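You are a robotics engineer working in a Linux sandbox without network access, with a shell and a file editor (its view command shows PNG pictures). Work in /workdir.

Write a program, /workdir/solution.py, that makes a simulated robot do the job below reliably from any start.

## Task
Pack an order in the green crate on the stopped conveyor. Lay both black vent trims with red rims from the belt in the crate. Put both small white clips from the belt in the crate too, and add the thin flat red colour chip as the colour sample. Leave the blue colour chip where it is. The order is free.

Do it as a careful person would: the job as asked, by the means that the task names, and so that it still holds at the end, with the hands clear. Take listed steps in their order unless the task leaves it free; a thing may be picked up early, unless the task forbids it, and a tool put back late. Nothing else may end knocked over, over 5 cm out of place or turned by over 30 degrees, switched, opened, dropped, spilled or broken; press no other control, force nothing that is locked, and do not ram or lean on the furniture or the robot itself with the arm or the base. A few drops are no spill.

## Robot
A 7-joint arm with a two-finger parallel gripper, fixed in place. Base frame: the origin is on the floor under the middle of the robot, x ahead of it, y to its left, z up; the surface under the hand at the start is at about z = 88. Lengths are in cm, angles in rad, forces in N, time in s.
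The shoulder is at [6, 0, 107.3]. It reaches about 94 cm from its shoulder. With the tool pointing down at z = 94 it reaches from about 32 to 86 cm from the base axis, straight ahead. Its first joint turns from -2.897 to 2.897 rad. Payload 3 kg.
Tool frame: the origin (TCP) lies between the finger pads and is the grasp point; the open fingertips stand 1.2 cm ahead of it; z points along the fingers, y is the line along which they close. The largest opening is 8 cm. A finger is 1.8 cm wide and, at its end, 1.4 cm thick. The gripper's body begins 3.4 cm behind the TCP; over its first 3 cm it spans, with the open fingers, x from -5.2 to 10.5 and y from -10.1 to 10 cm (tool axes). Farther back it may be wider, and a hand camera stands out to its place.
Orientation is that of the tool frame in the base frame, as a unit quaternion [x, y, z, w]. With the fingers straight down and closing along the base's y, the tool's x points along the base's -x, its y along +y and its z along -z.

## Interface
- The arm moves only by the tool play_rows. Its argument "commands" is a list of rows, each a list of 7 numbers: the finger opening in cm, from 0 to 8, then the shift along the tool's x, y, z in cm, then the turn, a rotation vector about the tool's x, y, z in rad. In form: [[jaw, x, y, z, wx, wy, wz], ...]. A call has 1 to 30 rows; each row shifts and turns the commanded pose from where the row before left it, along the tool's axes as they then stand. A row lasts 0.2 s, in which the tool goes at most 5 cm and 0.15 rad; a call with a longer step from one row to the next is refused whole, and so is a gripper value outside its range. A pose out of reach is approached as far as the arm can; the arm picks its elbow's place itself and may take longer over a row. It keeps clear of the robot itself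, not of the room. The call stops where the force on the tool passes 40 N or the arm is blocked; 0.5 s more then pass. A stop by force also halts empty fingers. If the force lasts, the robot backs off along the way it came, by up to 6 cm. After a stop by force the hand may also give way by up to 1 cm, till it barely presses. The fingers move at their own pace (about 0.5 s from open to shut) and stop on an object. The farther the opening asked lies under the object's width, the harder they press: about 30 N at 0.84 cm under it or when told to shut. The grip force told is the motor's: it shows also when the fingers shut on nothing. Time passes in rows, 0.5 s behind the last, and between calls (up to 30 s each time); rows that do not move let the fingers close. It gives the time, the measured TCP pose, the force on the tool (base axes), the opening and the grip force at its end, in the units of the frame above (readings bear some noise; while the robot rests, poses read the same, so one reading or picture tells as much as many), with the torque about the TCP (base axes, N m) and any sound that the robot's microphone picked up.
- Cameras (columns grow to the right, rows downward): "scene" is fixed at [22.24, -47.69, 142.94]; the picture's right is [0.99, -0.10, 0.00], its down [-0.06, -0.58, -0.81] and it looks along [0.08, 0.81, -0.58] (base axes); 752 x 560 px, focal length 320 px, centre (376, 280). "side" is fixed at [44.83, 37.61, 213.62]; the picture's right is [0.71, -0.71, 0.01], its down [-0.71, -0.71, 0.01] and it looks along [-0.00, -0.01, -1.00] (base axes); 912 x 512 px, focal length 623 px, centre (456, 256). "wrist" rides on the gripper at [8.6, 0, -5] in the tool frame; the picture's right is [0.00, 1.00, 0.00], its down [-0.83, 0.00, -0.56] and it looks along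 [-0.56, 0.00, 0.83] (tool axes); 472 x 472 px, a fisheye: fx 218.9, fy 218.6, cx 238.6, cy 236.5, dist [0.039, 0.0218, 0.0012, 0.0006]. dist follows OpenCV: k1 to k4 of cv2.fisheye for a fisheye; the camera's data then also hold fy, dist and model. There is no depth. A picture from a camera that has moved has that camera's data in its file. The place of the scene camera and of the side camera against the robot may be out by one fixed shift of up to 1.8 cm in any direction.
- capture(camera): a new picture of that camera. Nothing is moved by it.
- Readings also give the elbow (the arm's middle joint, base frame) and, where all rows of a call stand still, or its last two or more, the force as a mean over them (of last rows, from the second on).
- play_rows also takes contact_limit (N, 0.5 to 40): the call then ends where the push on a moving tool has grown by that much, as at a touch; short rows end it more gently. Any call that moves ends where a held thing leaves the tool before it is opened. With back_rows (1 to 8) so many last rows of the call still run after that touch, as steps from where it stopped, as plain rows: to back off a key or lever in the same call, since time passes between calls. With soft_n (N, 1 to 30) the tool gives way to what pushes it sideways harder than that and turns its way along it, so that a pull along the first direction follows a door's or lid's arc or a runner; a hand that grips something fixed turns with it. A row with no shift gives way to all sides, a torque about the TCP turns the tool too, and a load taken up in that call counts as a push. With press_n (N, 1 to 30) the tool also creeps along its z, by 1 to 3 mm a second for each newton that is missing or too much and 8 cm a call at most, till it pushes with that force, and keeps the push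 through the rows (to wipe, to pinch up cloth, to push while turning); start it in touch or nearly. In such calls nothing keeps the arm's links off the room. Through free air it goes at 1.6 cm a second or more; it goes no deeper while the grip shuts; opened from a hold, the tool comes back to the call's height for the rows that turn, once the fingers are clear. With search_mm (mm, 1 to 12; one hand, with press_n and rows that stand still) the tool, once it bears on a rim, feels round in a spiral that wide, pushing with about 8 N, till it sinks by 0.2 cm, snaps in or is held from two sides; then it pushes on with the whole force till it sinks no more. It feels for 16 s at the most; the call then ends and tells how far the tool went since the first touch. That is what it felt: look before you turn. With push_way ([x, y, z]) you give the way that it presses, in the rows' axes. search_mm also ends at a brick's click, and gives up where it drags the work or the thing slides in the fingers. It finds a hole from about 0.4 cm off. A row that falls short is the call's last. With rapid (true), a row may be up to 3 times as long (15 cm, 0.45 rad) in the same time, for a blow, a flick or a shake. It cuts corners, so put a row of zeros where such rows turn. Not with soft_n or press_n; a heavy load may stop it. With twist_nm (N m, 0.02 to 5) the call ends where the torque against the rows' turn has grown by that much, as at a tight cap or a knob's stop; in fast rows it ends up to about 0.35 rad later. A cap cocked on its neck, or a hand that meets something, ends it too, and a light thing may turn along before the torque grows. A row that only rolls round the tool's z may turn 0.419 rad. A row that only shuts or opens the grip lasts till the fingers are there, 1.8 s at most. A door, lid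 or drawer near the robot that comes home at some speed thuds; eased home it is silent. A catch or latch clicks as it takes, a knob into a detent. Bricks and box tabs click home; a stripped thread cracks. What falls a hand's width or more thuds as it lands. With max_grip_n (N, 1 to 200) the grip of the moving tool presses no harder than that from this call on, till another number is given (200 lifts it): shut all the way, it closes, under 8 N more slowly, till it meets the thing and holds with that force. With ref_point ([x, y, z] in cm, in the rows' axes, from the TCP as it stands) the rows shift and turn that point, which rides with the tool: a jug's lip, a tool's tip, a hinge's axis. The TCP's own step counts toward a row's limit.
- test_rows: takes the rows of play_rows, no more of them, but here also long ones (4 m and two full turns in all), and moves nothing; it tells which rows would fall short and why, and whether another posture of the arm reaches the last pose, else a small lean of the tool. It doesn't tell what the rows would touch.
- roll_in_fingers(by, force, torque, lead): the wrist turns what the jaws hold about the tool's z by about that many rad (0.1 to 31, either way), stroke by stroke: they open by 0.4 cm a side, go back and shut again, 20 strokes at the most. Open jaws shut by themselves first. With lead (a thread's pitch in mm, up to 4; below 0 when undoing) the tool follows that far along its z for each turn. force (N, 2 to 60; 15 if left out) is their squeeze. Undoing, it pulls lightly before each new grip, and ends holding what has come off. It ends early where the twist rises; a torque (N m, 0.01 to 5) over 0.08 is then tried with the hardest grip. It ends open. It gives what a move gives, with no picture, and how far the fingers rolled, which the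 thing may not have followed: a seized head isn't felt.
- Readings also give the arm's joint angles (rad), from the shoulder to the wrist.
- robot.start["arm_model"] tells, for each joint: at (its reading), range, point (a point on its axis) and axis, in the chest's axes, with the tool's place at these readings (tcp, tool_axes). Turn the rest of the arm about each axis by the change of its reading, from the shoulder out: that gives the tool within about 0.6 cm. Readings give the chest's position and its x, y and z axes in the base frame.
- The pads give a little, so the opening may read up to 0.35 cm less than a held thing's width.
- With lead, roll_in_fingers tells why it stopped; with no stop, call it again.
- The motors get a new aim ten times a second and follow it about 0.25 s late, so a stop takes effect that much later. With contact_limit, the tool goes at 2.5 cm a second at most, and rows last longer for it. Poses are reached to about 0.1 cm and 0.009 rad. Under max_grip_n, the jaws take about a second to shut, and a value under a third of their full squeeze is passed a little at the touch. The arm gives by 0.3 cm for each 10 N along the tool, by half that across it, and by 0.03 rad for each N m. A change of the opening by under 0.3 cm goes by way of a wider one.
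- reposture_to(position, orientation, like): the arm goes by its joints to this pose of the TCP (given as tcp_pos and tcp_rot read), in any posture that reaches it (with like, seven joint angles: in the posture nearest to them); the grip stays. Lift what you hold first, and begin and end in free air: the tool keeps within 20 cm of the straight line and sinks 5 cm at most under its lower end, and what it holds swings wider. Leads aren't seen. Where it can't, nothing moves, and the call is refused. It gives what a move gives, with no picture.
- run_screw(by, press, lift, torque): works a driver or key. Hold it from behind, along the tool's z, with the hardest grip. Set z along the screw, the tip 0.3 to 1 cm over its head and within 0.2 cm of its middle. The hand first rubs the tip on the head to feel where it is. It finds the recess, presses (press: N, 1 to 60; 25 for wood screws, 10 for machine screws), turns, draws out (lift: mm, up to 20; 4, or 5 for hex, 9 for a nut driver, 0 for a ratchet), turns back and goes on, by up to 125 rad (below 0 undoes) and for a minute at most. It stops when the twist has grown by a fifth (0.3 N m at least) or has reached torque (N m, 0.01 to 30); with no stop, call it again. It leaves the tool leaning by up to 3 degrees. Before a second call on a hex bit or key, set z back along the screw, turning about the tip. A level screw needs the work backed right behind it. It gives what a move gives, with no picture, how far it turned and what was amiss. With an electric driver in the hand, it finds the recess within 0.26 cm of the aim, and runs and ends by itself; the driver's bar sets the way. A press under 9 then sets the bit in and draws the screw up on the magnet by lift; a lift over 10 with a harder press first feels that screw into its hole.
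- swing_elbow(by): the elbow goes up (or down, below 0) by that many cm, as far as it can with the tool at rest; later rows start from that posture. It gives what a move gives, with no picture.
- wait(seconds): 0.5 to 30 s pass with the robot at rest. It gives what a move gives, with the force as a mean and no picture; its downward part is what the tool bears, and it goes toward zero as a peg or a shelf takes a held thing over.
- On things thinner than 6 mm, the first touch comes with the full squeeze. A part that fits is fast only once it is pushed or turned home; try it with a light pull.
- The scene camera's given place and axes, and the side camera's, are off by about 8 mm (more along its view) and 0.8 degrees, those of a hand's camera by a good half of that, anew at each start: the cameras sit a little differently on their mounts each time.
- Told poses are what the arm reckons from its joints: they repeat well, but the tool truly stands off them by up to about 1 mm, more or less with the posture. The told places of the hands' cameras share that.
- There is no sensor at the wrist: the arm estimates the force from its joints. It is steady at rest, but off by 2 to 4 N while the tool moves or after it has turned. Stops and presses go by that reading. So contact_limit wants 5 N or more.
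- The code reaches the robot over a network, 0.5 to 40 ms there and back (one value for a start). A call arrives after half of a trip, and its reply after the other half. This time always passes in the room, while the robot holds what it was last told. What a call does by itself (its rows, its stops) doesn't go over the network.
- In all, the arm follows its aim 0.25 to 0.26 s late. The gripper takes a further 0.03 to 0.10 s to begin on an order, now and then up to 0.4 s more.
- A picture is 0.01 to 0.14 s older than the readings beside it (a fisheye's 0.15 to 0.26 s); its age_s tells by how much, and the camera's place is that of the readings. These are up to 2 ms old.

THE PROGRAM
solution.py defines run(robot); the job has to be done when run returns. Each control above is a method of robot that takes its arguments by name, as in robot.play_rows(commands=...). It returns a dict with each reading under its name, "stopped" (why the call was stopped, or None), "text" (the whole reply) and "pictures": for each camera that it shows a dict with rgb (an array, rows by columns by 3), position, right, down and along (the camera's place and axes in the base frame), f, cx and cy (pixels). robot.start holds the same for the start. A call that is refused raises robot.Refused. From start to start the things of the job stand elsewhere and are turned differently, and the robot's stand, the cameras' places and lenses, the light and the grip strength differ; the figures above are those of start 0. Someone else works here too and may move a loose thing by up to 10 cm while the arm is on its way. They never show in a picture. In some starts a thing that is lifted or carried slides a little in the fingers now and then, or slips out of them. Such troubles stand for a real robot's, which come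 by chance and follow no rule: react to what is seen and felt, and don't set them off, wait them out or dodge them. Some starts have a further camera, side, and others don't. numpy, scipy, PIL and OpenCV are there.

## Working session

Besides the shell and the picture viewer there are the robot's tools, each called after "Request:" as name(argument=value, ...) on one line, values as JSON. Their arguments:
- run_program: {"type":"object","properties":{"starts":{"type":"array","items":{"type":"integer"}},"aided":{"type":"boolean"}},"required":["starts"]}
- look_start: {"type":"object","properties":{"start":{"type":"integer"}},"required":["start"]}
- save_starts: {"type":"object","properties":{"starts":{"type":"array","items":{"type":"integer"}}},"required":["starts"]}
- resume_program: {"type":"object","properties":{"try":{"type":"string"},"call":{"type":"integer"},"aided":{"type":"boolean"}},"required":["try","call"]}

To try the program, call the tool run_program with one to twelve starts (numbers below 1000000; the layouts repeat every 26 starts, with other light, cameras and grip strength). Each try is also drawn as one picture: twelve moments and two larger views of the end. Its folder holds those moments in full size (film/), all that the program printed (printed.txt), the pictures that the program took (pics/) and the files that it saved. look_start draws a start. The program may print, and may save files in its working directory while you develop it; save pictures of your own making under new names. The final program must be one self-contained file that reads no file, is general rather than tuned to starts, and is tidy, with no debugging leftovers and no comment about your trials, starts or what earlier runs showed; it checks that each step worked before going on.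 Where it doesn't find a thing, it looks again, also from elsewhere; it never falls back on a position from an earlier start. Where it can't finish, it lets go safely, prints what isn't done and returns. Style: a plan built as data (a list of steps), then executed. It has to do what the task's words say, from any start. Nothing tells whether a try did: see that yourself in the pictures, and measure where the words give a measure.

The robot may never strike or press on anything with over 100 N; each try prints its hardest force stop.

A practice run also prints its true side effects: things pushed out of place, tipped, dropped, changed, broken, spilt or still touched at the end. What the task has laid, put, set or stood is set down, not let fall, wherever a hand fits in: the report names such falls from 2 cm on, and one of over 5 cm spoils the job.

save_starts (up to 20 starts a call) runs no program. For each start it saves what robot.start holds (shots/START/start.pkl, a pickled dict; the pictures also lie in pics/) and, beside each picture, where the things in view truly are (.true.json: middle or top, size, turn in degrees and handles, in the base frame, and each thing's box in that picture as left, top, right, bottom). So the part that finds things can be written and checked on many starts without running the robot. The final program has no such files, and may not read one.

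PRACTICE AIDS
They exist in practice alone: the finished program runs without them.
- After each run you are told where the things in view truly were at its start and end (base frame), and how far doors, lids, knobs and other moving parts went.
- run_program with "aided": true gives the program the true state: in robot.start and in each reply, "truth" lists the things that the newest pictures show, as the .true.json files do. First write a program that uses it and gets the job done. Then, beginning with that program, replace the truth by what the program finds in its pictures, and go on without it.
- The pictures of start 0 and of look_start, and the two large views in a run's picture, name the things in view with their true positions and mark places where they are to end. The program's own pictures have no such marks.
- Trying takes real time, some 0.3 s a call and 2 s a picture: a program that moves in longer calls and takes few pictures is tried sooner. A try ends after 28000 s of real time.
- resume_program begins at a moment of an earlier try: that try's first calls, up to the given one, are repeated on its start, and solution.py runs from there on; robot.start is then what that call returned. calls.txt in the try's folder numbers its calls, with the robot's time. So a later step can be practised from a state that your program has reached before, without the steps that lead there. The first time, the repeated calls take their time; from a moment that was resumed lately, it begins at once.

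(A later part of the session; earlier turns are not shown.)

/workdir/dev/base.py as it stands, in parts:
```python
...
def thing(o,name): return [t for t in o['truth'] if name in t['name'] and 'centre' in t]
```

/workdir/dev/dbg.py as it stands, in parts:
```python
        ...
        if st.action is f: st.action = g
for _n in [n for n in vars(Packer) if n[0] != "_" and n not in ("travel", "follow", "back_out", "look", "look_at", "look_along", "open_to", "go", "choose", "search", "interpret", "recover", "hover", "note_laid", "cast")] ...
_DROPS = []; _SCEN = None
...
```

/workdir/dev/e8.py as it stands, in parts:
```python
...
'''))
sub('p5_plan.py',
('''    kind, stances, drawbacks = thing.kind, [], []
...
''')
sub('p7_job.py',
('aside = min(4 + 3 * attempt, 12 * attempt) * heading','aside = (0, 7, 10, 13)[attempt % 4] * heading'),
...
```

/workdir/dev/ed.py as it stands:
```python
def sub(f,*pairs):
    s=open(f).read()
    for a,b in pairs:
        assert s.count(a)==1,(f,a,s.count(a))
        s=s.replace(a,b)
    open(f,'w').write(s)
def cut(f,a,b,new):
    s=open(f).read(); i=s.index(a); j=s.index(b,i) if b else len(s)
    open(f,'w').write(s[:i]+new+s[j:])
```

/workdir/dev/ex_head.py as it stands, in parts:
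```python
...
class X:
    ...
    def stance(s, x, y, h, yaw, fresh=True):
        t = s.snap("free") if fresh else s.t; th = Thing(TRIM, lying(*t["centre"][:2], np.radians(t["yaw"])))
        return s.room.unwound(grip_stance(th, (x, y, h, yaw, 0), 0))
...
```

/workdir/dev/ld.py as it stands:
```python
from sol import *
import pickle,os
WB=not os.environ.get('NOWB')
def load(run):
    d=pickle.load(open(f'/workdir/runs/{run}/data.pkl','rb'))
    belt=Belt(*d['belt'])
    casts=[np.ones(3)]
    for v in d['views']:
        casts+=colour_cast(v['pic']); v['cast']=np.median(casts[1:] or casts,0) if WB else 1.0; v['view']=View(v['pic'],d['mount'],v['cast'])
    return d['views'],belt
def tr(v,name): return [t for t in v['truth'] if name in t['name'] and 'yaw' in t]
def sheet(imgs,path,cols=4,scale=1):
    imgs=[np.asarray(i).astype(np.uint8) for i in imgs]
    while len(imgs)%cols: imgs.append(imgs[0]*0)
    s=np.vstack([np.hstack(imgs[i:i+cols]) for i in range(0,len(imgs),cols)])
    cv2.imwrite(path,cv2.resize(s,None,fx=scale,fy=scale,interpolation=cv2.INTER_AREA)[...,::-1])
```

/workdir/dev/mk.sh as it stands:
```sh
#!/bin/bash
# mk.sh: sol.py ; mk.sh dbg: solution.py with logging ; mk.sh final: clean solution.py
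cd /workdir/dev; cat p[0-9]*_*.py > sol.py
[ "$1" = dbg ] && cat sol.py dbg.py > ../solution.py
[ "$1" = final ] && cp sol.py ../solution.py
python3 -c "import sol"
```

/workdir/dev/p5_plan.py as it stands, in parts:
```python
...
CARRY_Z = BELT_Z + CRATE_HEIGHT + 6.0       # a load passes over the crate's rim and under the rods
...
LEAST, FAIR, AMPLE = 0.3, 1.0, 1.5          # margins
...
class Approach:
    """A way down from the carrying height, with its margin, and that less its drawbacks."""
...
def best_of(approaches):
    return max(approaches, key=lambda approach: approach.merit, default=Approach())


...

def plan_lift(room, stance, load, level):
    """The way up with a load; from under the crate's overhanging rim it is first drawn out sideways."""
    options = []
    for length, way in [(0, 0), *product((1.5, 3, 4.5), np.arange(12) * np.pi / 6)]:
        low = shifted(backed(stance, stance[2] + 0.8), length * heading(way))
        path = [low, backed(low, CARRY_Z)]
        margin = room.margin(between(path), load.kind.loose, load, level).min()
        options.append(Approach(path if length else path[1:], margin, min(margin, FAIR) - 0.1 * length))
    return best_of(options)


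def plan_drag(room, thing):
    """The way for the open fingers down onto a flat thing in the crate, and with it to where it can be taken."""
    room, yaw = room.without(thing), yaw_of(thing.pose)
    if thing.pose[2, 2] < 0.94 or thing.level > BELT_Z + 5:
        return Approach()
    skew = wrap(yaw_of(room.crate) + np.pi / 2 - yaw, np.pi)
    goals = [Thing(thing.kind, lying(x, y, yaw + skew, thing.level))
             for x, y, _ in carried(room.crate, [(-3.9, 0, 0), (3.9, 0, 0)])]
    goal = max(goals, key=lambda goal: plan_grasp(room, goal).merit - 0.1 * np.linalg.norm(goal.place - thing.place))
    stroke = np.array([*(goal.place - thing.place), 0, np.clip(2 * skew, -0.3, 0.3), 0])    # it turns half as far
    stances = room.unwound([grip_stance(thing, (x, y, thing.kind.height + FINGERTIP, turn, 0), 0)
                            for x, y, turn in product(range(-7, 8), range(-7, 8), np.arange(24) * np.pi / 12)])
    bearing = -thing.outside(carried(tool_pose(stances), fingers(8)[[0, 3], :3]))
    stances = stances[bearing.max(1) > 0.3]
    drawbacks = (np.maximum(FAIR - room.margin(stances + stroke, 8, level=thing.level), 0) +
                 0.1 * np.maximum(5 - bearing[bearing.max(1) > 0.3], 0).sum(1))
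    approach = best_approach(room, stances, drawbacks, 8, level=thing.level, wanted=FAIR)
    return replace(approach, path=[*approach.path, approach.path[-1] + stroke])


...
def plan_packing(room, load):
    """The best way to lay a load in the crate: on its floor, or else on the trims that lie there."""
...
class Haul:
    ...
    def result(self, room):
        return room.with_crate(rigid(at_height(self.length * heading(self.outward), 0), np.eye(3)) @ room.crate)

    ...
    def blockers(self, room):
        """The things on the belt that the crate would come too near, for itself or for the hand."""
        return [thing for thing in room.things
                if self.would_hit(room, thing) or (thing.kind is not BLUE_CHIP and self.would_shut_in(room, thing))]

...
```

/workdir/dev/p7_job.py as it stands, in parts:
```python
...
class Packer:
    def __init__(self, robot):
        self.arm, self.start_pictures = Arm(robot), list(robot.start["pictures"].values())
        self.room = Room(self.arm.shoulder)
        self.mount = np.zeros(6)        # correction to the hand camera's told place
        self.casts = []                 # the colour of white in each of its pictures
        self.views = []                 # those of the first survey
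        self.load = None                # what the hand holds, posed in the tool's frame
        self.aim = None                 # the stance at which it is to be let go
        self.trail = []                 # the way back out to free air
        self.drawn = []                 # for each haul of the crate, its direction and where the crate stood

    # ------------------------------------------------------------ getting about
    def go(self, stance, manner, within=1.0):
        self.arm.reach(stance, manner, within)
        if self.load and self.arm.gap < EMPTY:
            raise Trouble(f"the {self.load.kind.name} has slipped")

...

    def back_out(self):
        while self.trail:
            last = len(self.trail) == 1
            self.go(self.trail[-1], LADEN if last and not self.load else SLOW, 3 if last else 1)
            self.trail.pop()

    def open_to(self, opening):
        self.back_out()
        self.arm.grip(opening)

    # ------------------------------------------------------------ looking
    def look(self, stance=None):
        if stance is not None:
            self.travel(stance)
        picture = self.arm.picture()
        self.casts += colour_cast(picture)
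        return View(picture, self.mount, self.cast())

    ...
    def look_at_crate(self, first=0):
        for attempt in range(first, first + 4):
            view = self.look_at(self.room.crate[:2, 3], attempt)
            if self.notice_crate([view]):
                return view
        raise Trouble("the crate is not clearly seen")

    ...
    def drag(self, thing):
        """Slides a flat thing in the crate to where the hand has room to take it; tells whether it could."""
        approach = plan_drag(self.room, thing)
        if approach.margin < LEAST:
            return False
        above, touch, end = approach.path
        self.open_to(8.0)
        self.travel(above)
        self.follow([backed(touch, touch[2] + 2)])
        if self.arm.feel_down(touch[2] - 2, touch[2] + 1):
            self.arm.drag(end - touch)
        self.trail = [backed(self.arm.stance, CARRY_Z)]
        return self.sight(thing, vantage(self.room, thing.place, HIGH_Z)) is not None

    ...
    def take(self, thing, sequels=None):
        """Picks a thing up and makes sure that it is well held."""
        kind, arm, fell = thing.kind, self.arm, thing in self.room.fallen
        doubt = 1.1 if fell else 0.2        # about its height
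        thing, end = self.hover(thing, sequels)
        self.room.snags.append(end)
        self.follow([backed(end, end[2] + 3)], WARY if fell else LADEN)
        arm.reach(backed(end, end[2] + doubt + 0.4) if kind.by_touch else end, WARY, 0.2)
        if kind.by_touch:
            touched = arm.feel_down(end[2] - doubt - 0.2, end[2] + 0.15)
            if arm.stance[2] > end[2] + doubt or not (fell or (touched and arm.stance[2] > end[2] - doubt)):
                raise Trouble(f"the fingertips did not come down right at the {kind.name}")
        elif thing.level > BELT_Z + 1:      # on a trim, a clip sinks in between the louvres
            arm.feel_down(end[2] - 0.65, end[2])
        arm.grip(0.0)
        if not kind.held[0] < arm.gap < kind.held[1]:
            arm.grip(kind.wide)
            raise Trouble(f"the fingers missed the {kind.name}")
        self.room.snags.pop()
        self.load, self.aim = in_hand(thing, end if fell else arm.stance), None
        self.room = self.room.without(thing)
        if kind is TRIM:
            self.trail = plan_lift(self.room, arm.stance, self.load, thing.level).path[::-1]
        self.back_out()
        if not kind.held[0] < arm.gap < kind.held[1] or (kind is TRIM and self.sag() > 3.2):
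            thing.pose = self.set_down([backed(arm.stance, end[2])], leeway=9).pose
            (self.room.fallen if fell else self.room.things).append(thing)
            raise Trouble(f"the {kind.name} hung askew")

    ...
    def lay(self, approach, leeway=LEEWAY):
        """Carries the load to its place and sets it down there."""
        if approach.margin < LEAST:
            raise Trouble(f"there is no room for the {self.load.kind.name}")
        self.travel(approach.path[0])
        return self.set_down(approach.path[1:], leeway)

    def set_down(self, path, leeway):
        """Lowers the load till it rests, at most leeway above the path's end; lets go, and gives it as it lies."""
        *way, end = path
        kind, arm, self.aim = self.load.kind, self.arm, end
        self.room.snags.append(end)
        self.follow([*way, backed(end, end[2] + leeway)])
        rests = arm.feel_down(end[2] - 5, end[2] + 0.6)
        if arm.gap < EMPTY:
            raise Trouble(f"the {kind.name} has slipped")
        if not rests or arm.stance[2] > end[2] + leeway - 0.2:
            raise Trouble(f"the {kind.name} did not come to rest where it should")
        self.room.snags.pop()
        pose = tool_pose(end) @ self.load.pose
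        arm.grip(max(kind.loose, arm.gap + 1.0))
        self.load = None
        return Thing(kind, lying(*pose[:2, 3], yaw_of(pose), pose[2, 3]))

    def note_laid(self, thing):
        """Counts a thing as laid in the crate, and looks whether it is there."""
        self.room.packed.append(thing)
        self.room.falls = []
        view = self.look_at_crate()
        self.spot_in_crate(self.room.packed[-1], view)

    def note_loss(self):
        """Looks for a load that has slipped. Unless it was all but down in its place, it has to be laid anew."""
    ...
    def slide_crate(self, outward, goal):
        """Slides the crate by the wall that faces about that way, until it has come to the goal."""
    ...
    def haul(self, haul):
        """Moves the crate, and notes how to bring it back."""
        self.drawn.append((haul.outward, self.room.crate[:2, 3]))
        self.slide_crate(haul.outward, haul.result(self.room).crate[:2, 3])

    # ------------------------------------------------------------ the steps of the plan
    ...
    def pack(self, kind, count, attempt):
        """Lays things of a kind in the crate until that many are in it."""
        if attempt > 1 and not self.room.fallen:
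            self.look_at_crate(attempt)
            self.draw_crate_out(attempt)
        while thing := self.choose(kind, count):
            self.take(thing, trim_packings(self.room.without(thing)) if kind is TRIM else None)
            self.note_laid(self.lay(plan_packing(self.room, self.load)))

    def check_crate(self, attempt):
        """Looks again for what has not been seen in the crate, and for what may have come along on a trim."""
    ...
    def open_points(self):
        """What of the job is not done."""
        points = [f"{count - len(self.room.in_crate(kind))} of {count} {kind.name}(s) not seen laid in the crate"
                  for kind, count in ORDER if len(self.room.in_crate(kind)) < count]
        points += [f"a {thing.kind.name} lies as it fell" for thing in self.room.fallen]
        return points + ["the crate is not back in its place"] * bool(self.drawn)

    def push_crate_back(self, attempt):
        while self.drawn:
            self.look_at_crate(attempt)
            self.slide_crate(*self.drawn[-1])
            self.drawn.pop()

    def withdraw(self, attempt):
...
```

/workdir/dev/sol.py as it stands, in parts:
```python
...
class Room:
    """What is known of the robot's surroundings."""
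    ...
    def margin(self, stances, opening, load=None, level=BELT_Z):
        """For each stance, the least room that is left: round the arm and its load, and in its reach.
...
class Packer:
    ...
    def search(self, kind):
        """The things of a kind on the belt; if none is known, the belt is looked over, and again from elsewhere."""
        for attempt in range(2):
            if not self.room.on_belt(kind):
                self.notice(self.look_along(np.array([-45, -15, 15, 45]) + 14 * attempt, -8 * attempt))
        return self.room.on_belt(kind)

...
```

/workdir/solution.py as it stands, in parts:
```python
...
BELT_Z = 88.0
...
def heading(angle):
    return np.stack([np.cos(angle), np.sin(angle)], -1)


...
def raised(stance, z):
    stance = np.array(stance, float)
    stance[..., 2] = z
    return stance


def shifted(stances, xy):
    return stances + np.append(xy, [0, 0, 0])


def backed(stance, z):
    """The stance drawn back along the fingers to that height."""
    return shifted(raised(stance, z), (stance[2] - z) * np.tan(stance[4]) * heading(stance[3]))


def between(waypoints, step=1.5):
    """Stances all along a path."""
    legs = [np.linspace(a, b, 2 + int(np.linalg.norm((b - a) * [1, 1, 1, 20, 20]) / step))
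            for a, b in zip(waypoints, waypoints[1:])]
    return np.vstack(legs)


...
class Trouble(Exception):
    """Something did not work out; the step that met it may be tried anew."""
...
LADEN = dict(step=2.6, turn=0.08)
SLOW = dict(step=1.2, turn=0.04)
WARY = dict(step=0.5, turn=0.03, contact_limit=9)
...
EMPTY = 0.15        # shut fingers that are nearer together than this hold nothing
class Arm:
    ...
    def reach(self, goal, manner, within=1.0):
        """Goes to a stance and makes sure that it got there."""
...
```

```bash
cd /workdir; cat dev/reg1.txt; n=$(grep -n "vent trim has slipped" runs/033_start209/log.txt | head -1 | cut -d: -f1); sed -n "$((n-22)),$((n+62))p" runs/033_start209/log.txt | grep -v "^>> notice\|^>> look_at" | cut -c1-190
```

```text
37 {'crate': [0.16, 0.33, 0.4], 'vent trim': [0.24, 0.42, 0.56], 'white clip': [0.21, 0.36, 0.5], 'red chip': [0.17, 0.35, 0.5]}
>> spot_in_crate cpu56 vent trim[ 64.   -43.98]
   at True [ 64.28 -43.75  88.63] crate [ 3.47 -2.79] yaw 133 tilt 0 False
>> take cpu61 vent trim[56.38 40.53]
>> make_room cpu61 vent trim[56.38 40.53] 5.219999999999999
167 play_ 2  t397 [63.68, -39.96, 124.97] F [1.3, 5.9, -1.0] gap 2.59 0.1 q [-0.3  0.5 -0.5  1.   0.3  1.6 -0.1]   
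>> sight cpu61 vent trim[56.38 40.53] [ 66.9   40.66 106.     4.65   0.  ]
168 play_ 21  t402 [66.97, 40.63, 105.82] F [0.9, 3.1, -1.5] gap 2.59 0.0 q [ 0.5  0.6  0.1  1.2 -0.   1.3 -0.9]   
169 capture 31 [('clip', [79.0, -43.1, 89.1], 177.0, 110), ('crate', [69.0, -43.3, 94.0], -137.0, 0), ('clip', [74.8, -47.8, 89.5], -126.0, 0), ('chip', [65.5, -36.4, 88.5], 44.0, 180), ('tr
   things [('vent ', 56.56, 40.43, 82.8), ('blue ', 64.12, 59.66, 90.8)]
170 play_ 1  t404 [67.06, 40.54, 106.02] F [-0.1, 1.8, -1.5] gap 2.59 0.0 q [ 0.5  0.6  0.1  1.2 -0.   1.3 -0.9]   
171 play_ 8  t406 [67.02, 40.66, 92.78] F [0.0, 1.4, 0.0] gap 2.59 0.0 q [ 0.5  0.7  0.1  1.4 -0.1  1.  -0.9]   
172 play_ 5 9 t407 [67.09, 40.56, 90.5] F [-0.7, -0.4, 0.5] gap 2.59 0.0 q [ 0.5  0.8  0.1  1.4 -0.1  1.  -0.9]   
173 play_ 8 5.5 t410 [67.08, 40.61, 89.81] F [-0.1, -0.7, 1.2] gap 2.59 0.1 q [ 0.5  0.8  0.1  1.4 -0.1  1.  -0.9] stopped in row 8: the force on the tool changed by as much as was asked; th
174 play_ 2  t411 [67.09, 40.6, 89.84] F [0.7, -0.4, 1.6] gap 1.3 21.5 q [ 0.5  0.8  0.1  1.4 -0.1  1.  -0.9]   
175 play_ 16  t414 [67.07, 40.66, 105.91] F [1.1, 0.2, -4.9] gap 1.32 21.1 q [ 0.5  0.6  0.1  1.2 -0.1  1.3 -0.9]   
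>> sag cpu62
176 capture 32 [('clip', [79.0, -43.1, 89.1], 177.0, 110), ('crate', [69.0, -43.3, 94.0], -137.0, 0), ('clip', [74.8, -47.8, 89.5], -126.0, 0), ('chip', [65.5, -36.4, 88.5], 44.0, 180), ('tr
   -> 0.61
>> lay cpu62 m1.57 [ 70.65 -35.82  92.47   5.53   0.  ] 2.8
177 play_ 17  t419 [68.69, 2.39, 105.87] F [-0.3, -0.8, -1.8] gap 1.32 21.2 q [ 0.   0.2  0.   1.8 -0.   1.1 -1.9]   
178 play_ 17  t423 [70.74, -35.92, 106.22] F [-0.3, -0.7, -1.9] gap 0.0 16.7 q [-0.4  0.7 -0.1  1.1  0.1  1.4 -2.9] stopped in row 17: the held thing left the tool; the commanded pose is now
!! trouble lay the vent trim has slipped
>> note_loss cpu62
179 play_ 2  t424 [70.75, -35.89, 106.19] F [0.0, -0.8, -1.7] gap 2.59 0.1 q [-0.4  0.7 -0.1  1.1  0.1  1.4 -2.9]   
180 play_ 27  t430 [60.84, -41.65, 125.04] F [2.3, 3.3, -1.8] gap 2.59 0.0 q [-0.3  0.5 -0.5  1.   0.3  1.6 -0.1]   
181 capture 33 [('clip', [79.0, -43.1, 89.1], 177.0, 110), ('crate', [69.0, -43.3, 94.0], -137.0, 0), ('clip', [74.8, -47.8, 89.5], -126.0, 0), ('chip', [65.5, -36.4, 88.5], 44.0, 180), ('tr
   things [('blue ', 64.12, 59.66, 90.8)]
>> pack cpu63 vent trim 2 1
>> locate cpu63 vent trim[ 64.08 -44.08]
182 capture 34 [('clip', [79.0, -43.1, 89.1], 177.0, 110), ('crate', [69.0, -43.3, 94.0], -137.0, 0), ('clip', [74.8, -47.8, 89.5], -126.0, 0), ('chip', [65.5, -36.4, 88.5], 44.0, 180), ('tr
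   crate [ 68.7  -43.41] -136.7
   at True [ 66.13 -40.87  90.36] crate [ 0.13 -3.61] yaw 131 tilt 5 False
>> take cpu68 vent trim[ 66.13 -40.87]
>> make_room cpu68 vent trim[ 66.13 -40.87] -1.8372560025854143
>> drag cpu68 vent trim[ 66.13 -40.87]
183 play_ 2  t439 [60.85, -41.64, 125.02] F [1.8, 3.5, -2.4] gap 7.99 0.0 q [-0.3  0.5 -0.5  1.   0.3  1.6 -0.1]   
184 play_ 28  t445 [68.1, -38.73, 105.98] F [0.6, -2.5, -0.7] gap 7.99 0.1 q [-0.5  0.7 -0.1  1.1  0.1  1.4 -3.1]   
185 play_ 21 9 t450 [67.82, -38.48, 95.7] F [2.6, 1.5, 0.0] gap 7.99 0.1 q [-0.5  0.7 -0.1  1.3  0.1  1.2 -3.1]   
186 play_ 14 5.5 t453 [67.8, -38.49, 93.73] F [-2.3, -0.3, 0.2] gap 7.99 0.0 q [-0.5  0.7 -0.1  1.3  0.1  1.1 -3.1]   
187 play_ 14 5.5 t455 [67.74, -38.48, 93.28] F [0.1, -0.1, 1.3] gap 7.99 0.1 q [-0.5  0.7 -0.1  1.4  0.1  1.1 -3.1] stopped in row 7: the force on the tool changed by as much as was asked; t
188 play_ 3  t456 [67.74, -38.48, 93.25] F [0.2, 0.6, 9.2] gap 7.99 0.1 q [-0.5  0.7 -0.1  1.4  0.1  1.1 -3.1]   
189 play_ 14  t460 [68.05, -42.89, 93.37] F [7.9, 10.9, 9.0] gap 7.68 0.1 q [-0.6  0.8 -0.1  1.2  0.1  1.2 -3.3]   
>> sight cpu70 vent trim[ 66.13 -40.87] [ 62.82 -38.62 125.     2.54  -0.09]
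190 play_ 7  t461 [67.55, -42.92, 96.98] F [-0.1, 0.3, 1.2] gap 7.99 0.0 q [-0.6  0.8 -0.   1.1  0.1  1.3 -3.3] stopped in row 5: the force on the tool passed its limit at 49 N (the readings
!! trouble sight the arm was stopped (stopped in row 5: the force on the tool passed its limit at 49 N (the readings are from after the stop))
191 play_ 6  t462 [67.4, -42.74, 96.82] F [1.0, 2.1, -0.5] gap 7.99 0.1 q [-0.6  0.8 -0.1  1.1  0.   1.3 -3.2] stopped in row 3: the force on the tool passed its limit at 40 N (the readings 
192 play_ 6  t464 [67.76, -41.89, 97.63] F [-1.2, 3.0, 0.3] gap 7.99 0.0 q [-0.6  0.8 -0.   1.1  0.1  1.3 -3.2] stopped in row 4: the force on the tool passed its limit at 45 N (the readings
193 play_ 6  t465 [68.09, -41.45, 98.39] F [0.2, 2.9, -0.6] gap 7.99 0.2 q [-0.6  0.8 -0.   1.1  0.1  1.3 -3.2] stopped in row 4: the force on the tool passed its limit at 51 N (the readings
194 play_ 5  t466 [68.6, -41.53, 102.19] F [0.0, 3.2, 1.0] gap 7.99 0.1 q [-0.6  0.8 -0.   1.   0.   1.4 -3.2] stopped in row 5: the force on the tool passed its limit at 40 N (the readings 
195 play_ 4  t467 [68.82, -41.44, 103.26] F [-4.2, 7.5, -1.2] gap 7.99 0.0 q [-0.6  0.8 -0.   1.   0.   1.4 -3.2] stopped in row 4: the force on the tool passed its limit at 40 N (the readin
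196 play_ 4  t469 [69.03, -41.36, 104.12] F [0.9, 0.6, 0.9] gap 7.99 0.0 q [-0.6  0.8 -0.   1.   0.   1.4 -3.2] stopped in row 4: the force on the tool passed its limit at 48 N (the readings
>> pack cpu70 vent trim 2 7
>> locate cpu70 vent trim[ 66.13 -40.87]
197 play_ 27  t475 [61.05, -36.46, 124.98] F [1.3, 4.5, -2.2] gap 7.99 0.1 q [-0.3  0.4 -0.4  1.   0.2  1.7 -0.1]   
198 capture 35 [('clip', [79.0, -43.1, 89.1], 176.0, 110), ('crate', [69.0, -43.4, 94.0], -137.0, 0), ('clip', [74.8, -47.9, 89.5], -126.0, 0), ('chip', [65.6, -36.5, 88.6], 44.0, 180), ('tr
   crate [ 68.62 -43.38] -137.0
   at True [ 66.87 -44.8   90.47] crate [ 2.25 -0.15] yaw 132 tilt 4 False
>> take cpu75 vent trim[ 66.87 -44.8 ]
>> make_room cpu75 vent trim[ 66.87 -44.8 ] -1.9257555990094488
>> drag cpu75 vent trim[ 66.87 -44.8 ]
199 play_ 2  t482 [61.04, -36.46, 124.99] F [1.1, 4.2, -1.4] gap 7.99 0.0 q [-0.3  0.4 -0.4  1.   0.2  1.7 -0.1]   
200 play_ 27  t488 [69.27, -39.93, 106.0] F [-1.2, -0.5, 0.5] gap 7.99 0.0 q [-0.6  0.8 -0.   0.9  0.   1.5 -3.1]   
201 play_ 21 9 t493 [68.82, -39.47, 95.93] F [0.2, 1.5, 0.2] gap 7.99 0.0 q [-0.6  0.8 -0.   1.2  0.   1.2 -3.1]   
202 play_ 15 5.5 t496 [68.68, -39.35, 93.99] F [0.2, -1.2, 0.7] gap 7.99 0.1 q [-0.6  0.8 -0.   1.2  0.   1.2 -3.1]   
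203 play_ 15 5.5 t498 [68.79, -39.39, 93.91] F [0.7, 0.3, 0.7] gap 7.99 0.1 q [-0.5  0.8 -0.   1.2  0.   1.2 -3.1] stopped in row 5: the force on the tool changed by as much as was asked; th
204 play_ 3  t499 [68.79, -39.38, 93.81] F [0.7, 1.9, 8.9] gap 7.99 0.1 q [-0.5  0.8 -0.   1.2  0.   1.2 -3.1]   
205 play_ 5  t500 [67.81, -40.5, 93.83] F [4.6, 3.6, 10.0] gap 7.99 0.1 q [-0.6  0.8 -0.   1.2  0.   1.2 -3.2]   
>> sight cpu76 vent trim[ 66.87 -44.8 ] [ 62.04 -41.25 125.     2.51  -0.14]
206 play_ 7  t502 [68.41, -40.82, 105.32] F [-0.3, 1.4, -1.6] gap 7.99 0.0 q [-0.6  0.8 -0.   1.  -0.   1.5 -3.2]   
207 play_ 28  t508 [62.1, -41.29, 125.01] F [-0.3, 4.1, -2.2] gap 7.99 0.0 q [-0.3  0.4 -0.4  1.1  0.2  1.5 -0.1]   
208 capture 36 [('clip', [79.0, -43.1, 89.1], 176.0, 110), ('crate', [69.0, -43.4, 94.0], -137.0, 0), ('clip', [74.8, -47.9, 89.5], -126.0, 0), ('chip', [65.6, -36.5, 88.6], 44.0, 180), ('tr
   at True [ 66.08 -45.86  90.55] crate [3.55 0.08] yaw 135 tilt 4 True
   -> 1.0
   -> 1.0
>> make_room cpu78 vent trim[ 66.08 -45.86] -0.869900026019863
>> drag cpu78 vent trim[ 66.08 -45.86]
209 play_ 3  t513 [59.28, -39.9, 125.02] F [2.2, 5.8, -2.4] gap 7.99 0.1 q [-0.3  0.4 -0.5  1.1  0.2  1.6 -0.1]   
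210 capture 37 [('clip', [79.0, -43.1, 89.1], 176.0, 110), ('crate', [69.0, -43.4, 94.0], -137.0, 0), ('clip', [74.8, -47.9, 89.5], -126.0, 0), ('chip', [65.6, -36.5, 88.6], 44.0, 180), ('tr
   things [('blue ', 64.12, 59.66, 90.8)]
!! trouble take the vent trim cannot be reached
```

View /workdir/runs/033_start209/film.png

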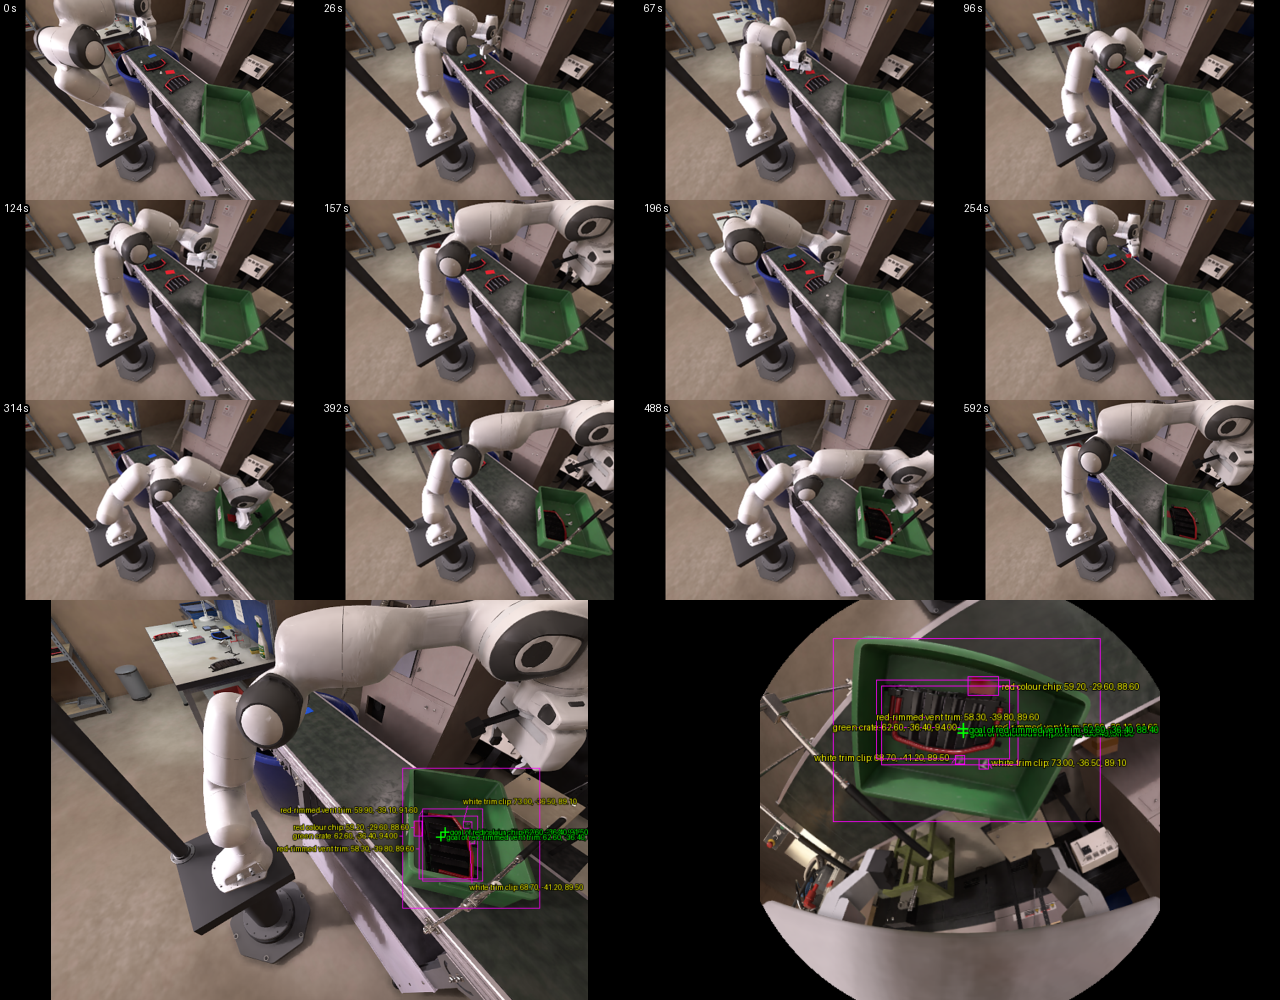

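```bash
cd /workdir; grep "rods" runs/033_start209/log.txt | tail -1 | cut -c1-150; cd dev; python3 - <<'E'
from ld import *
V,belt=load('033_start209')
import re
l=[x for x in open('/workdir/runs/033_start209/log.txt') if 'rods' in x][-1]
rods=[float(x) for x in re.search(r'rods \[(.*?)\]',l).group(1).split()]
R=Room(np.array([6,0,107.3]),belt,None,rods)
v=[v for v in V if v['n']==169][0]
for yaw in (5.6,5.75,5.9): print(yaw,[(z,round(float(R.margin([[68.05,-42.89,z,yaw,0]],8)[0]),1)) for z in (93.4,95,97,99,102,106)])
E
cd ..; grep -E '^(##|!!|   at|   ->|   crate|>> (lay|drag|haul|take |locate|note_loss|check|make_room|push|draw))' runs/033_start214/log.txt | cut -c1-130 | uniq | sed -n 1,110p
```

```text
   belt Belt(facing=np.float64(0.0), distance=np.float64(60.75)) rods [-51.83 -74.71] mount [ 0.    0.2  -0.28 -0.01  0.    0.01]
5.6 [(93.4, 3.3), (95, 2.7), (97, 0.8), (99, -1.0), (102, -1.5), (106, -0.8)]
5.75 [(93.4, 3.0), (95, 2.6), (97, 0.6), (99, -1.3), (102, -2.1), (106, -1.1)]
5.9 [(93.4, 2.0), (95, 2.0), (97, 0.6), (99, -1.4), (102, -2.4), (106, -1.2)]
   crate [ 43.12 -57.63] -123.7
   crate [ 43.31 -58.  ] -123.9
>> draw_crate_out cpu20 0
>> take cpu26 vent trim[ 33.97 -13.53]
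>> make_room cpu26 vent trim[ 33.97 -13.53] 3.83204938345953
   -> 0.16
>> lay cpu27 m4.13 [ 46.75 -12.59  89.87   1.57   0.  ] 2.8
>> haul cpu28 Haul(outward=np.float64(0.9797215925499709), length=np.float64(13.749730977948905))
   crate [ 50.86 -46.67] -124.3
>> take cpu29 white clip[41.12  2.94] None
>> make_room cpu29 white clip[41.12  2.94] 2.5780368876902315
## DROP ('clip', 0, -2.023917934420882) tcp [-14.91 -16.95] load [-14.78 -17.06]
!! trouble pack test drop
>> note_loss cpu32
>> take cpu33 white clip[ 45.4  -23.87] None
>> make_room cpu33 white clip[ 45.4  -23.87] -1.2534624374776233
>> haul cpu33 Haul(outward=np.float64(0.9714321474337577), length=-7)
   crate [ 47.26 -52.14] -123.7
   -> 1.0
>> make_room cpu33 white clip[ 45.4  -23.87] 0.7004108831105005
>> lay cpu39 m1.33 [ 52.43 -41.17  90.15   4.12   0.  ] 2.8
   crate [ 47.3  -52.22] -124.3
   at True [ 52.26 -41.55  88.4 ] crate [-11.61  -1.91] yaw 0 tilt 0 False
>> take cpu40 white clip[41.29 35.11] None
>> make_room cpu40 white clip[41.29 35.11] 1.6734502795257045
## DROP ('clip', 1, 39.86961997093465) tcp [-40.25 -25.75] load [-40.28 -25.73]
!! trouble pack test drop
>> note_loss cpu45
   crate [ 47.26 -52.39] -123.8
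>> draw_crate_out cpu46 2
>> take cpu50 white clip[48.62 -4.4 ] None
>> make_room cpu50 white clip[48.62 -4.4 ] 2.170062842082535
>> lay cpu55 m0.92 [ 55.93 -43.74  89.96   4.12   0.  ] 2.8
   crate [ 47.27 -52.14] -123.9
   at True [ 55.72 -43.44  88.4 ] crate [-11.93   2.16] yaw 0 tilt 0 False
>> take cpu56 red chip[34.65  7.24] None
>> make_room cpu56 red chip[34.65  7.24] 1.2069559461119184
## DROP ('chip', 0, np.float64(22.15414165797811)) tcp [-21.75 -22.91] load [-21.75 -22.84]
!! trouble pack test drop
>> note_loss cpu58
>> take cpu59 red chip[ 40.46 -20.94] None
>> make_room cpu59 red chip[ 40.46 -20.94] -0.35356331321260226
!! trouble take the red chip cannot be reached
   crate [ 47.3 -52.3] -124.0
>> draw_crate_out cpu61 2
>> take cpu64 red chip[ 40.59 -21.15] None
>> make_room cpu64 red chip[ 40.59 -21.15] -1.3999999999999972
!! trouble take the red chip cannot be reached
   crate [ 47.34 -52.21] -124.6
>> draw_crate_out cpu65 3
>> take cpu69 red chip[ 40.7  -21.01] None
>> make_room cpu69 red chip[ 40.7  -21.01] -1.3999999999999972
!! trouble take the red chip cannot be reached
   crate [ 47.09 -52.31] -124.3
>> draw_crate_out cpu70 4
>> take cpu73 red chip[ 40.6  -20.99] None
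>> make_room cpu73 red chip[ 40.6  -20.99] -0.39198921475350623
!! trouble take the red chip cannot be reached
   crate [ 47.28 -52.23] -124.7
>> draw_crate_out cpu75 5
>> take cpu78 red chip[ 40.69 -21.01] None
>> make_room cpu78 red chip[ 40.69 -21.01] -1.3999999999999972
!! trouble take the red chip cannot be reached
   crate [ 47.16 -52.32] -124.4
>> draw_crate_out cpu79 6
>> take cpu83 red chip[ 40.62 -20.98] None
>> make_room cpu83 red chip[ 40.62 -20.98] -0.4265103247663369
!! trouble take the red chip cannot be reached
   crate [ 47.32 -52.34] -123.6
>> draw_crate_out cpu84 7
>> take cpu88 red chip[ 40.72 -21.08] None
>> make_room cpu88 red chip[ 40.72 -21.08] -0.4084122256588629
!! trouble take the red chip cannot be reached
   crate [ 47.35 -52.13] -124.6
>> draw_crate_out cpu89 8
>> take cpu92 red chip[ 40.73 -21.01] None
>> make_room cpu92 red chip[ 40.73 -21.01] -1.3999999999999972
!! trouble take the red chip cannot be reached
   crate [ 47.24 -52.22] -124.1
>> draw_crate_out cpu94 9
>> take cpu97 red chip[ 40.66 -20.94] None
>> make_room cpu97 red chip[ 40.66 -20.94] -1.3999999999999972
!! trouble take the red chip cannot be reached
>> draw_crate_out cpu98 0
>> take cpu104 vent trim[40.81 23.11]
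>> make_room cpu104 vent trim[40.81 23.11] 5.219999999999999
   -> 0.26
>> lay cpu105 m1.29 [ 49.44 -45.75  90.22   5.63   0.  ] 2.8
   crate [ 47.22 -52.25] -124.2
   at True [ 42.98 -53.92  88.81] crate [ 3.76 -2.57] yaw -36 tilt 0 False
>> take cpu111 vent trim[ 36.45 -12.15]
>> make_room cpu111 vent trim[ 36.45 -12.15] 4.963667024415162
   -> 0.34
>> lay cpu112 m1.40 [ 48.95 -45.44  92.63   5.69   0.  ] 2.8
!! trouble lay the vent trim has slipped
>> note_loss cpu112
>> locate cpu113 vent trim[ 42.61 -51.88]
   crate [ 47.23 -52.23] -123.9
   at True [ 42.99 -49.84  90.95] crate [ 0.38 -4.85] yaw -32 tilt 7 False
>> take cpu118 vent trim[ 42.99 -49.84]
>> make_room cpu118 vent trim[ 42.99 -49.84] -1.4343356144574175
>> drag cpu118 vent trim[ 42.99 -49.84]
   at True [ 49.07 -48.61  90.26] crate [-4.03 -0.49] yaw -37 tilt 3 True
   -> 1.0
>> make_room cpu121 vent trim[ 49.07 -48.61] -1.2589362511383273
>> drag cpu121 vent trim[ 49.07 -48.61]
   at True [ 49.68 -49.23  90.78] crate [-3.86  0.36] yaw -33 tilt 4 True
   -> 1.0
>> make_room cpu125 vent trim[ 49.68 -49.23] -0.8870344813422761
>> drag cpu125 vent trim[ 49.68 -49.23]
```

```bash
cd /workdir/dev; mkdir -p bak4; cp p[0-9]*.py bak4/; python3 - <<'E'
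from ed import *
cut('p5_plan.py','def plan_lift(','def plan_drag(','''def plan_lift(room, stance, opening, load, level, bumps=()):
    """The way up; from under the crate's overhanging rim, a rod or the place of a bump, it first leads sideways."""
    options = []
    for length, way in [(0, 0), *product((1.5, 3, 4.5), np.arange(12) * np.pi / 6)]:
        low = shifted(backed(stance, stance[2] + (0 if bumps else 0.8)), length * heading(way))
        path = [low, backed(low, CARRY_Z)]
        margin = room.margin(between(path), opening, load, level).min()
        drawback = 0.1 * length + 2 * sum(np.linalg.norm(low[:2] - bump[:2]) < 1.4 for bump in bumps)
        options.append(Approach(path if length else path[1:], margin, min(margin, FAIR) - drawback))
    return best_of(options)


''')
cut('p7_job.py','    def back_out(self):','    def open_to(','''    def back_out(self):
        """Goes back to free air; after a bump, warily and by another way."""
        arm = self.arm
        while self.trail:
            last = len(self.trail) == 1
            manner = WARY if self.bumps else LADEN if last and not self.load else SLOW
            try:
                self.go(self.trail[-1], manner, 3 if last else 1)
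            except Trouble:
                if not self.has_lost_load():
                    self.bumps.append(arm.stance)
                    self.trail = plan_lift(self.room, arm.stance, arm.gap, self.load, BELT_Z, self.bumps).path[::-1]
                raise
            self.trail.pop()
        self.bumps = []

''')
sub('p7_job.py',
('''        self.drawn = []                 # for each haul of the crate, its direction and where the crate stood
''','''        self.bumps = []                 # where that way was barred
        self.hauls = []                 # those still to be undone, each with the place where the crate stood
'''),
('''    def go(self, stance, manner, within=1.0):
        self.arm.reach(stance, manner, within)
        if self.load and self.arm.gap < EMPTY:
''','''    def has_lost_load(self):
        return self.load is not None and self.arm.gap < EMPTY

    def go(self, stance, manner, within=1.0):
        self.arm.reach(stance, manner, within)
        if self.has_lost_load():
'''),
('''        if self.load and self.arm.gap < EMPTY:
            self.note_loss()''','''        if self.has_lost_load():
            self.note_loss()'''),
('''        if arm.gap < EMPTY:
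            raise Trouble(f"the {kind.name} has slipped")''','''        if self.has_lost_load():
            raise Trouble(f"the {kind.name} has slipped")'''),
('''        self.trail = [backed(self.arm.stance, CARRY_Z)]
        return self.sight''','''        self.trail += list(raised([touch, self.arm.stance], self.arm.stance[2] + 1.5))
        return self.sight'''),
('plan_lift(self.room, arm.stance, self.load, thing.level)','plan_lift(self.room, arm.stance, kind.loose, self.load, thing.level)'),
('''        self.drawn.append((haul.outward, self.room.crate[:2, 3]))
        self.slide_crate(haul.outward, haul.result(self.room).crate[:2, 3])
''','''        self.hauls.append((haul, self.room.crate[:2, 3]))
        self.slide_crate(haul.outward, haul.result(self.room).crate[:2, 3])

    def undo_haul(self):
        haul, place = self.hauls[-1]
        self.slide_crate(haul.outward, place)
        self.hauls.pop()

    def undo_shoves(self):
        """Brings back a crate that was pushed aside, as far as its way is clear."""
        for haul, _ in self.hauls[::-1]:
            if haul.length > 0 or replace(haul, length=-haul.length).blockers(self.room):
                return
            self.undo_haul()
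'''),
('''            self.note_laid(self.lay(plan_packing(self.room, self.load)))
''','''            self.note_laid(self.lay(plan_packing(self.room, self.load)))
            self.undo_shoves()
'''),
('bool(self.drawn)','bool(self.hauls)'),
('''        while self.drawn:
            self.look_at_crate(attempt)
            self.slide_crate(*self.drawn[-1])
            self.drawn.pop()
''','''        while self.hauls:
            self.look_at_crate(attempt)
            self.undo_haul()
'''))
sub('dbg.py',('"note_laid", "cast")','"note_laid", "cast", "has_lost_load", "undo_shoves")'))
E
./mk.sh final; awk 'length>120{print FILENAME": "FNR": "length}' ../solution.py; python3 -m pyflakes ../solution.py 2>&1 | head; grep -n "drawn" ../solution.py
```

```text
python3.13: No module named pyflakes
669:    """The stance drawn back along the fingers to that height."""
```

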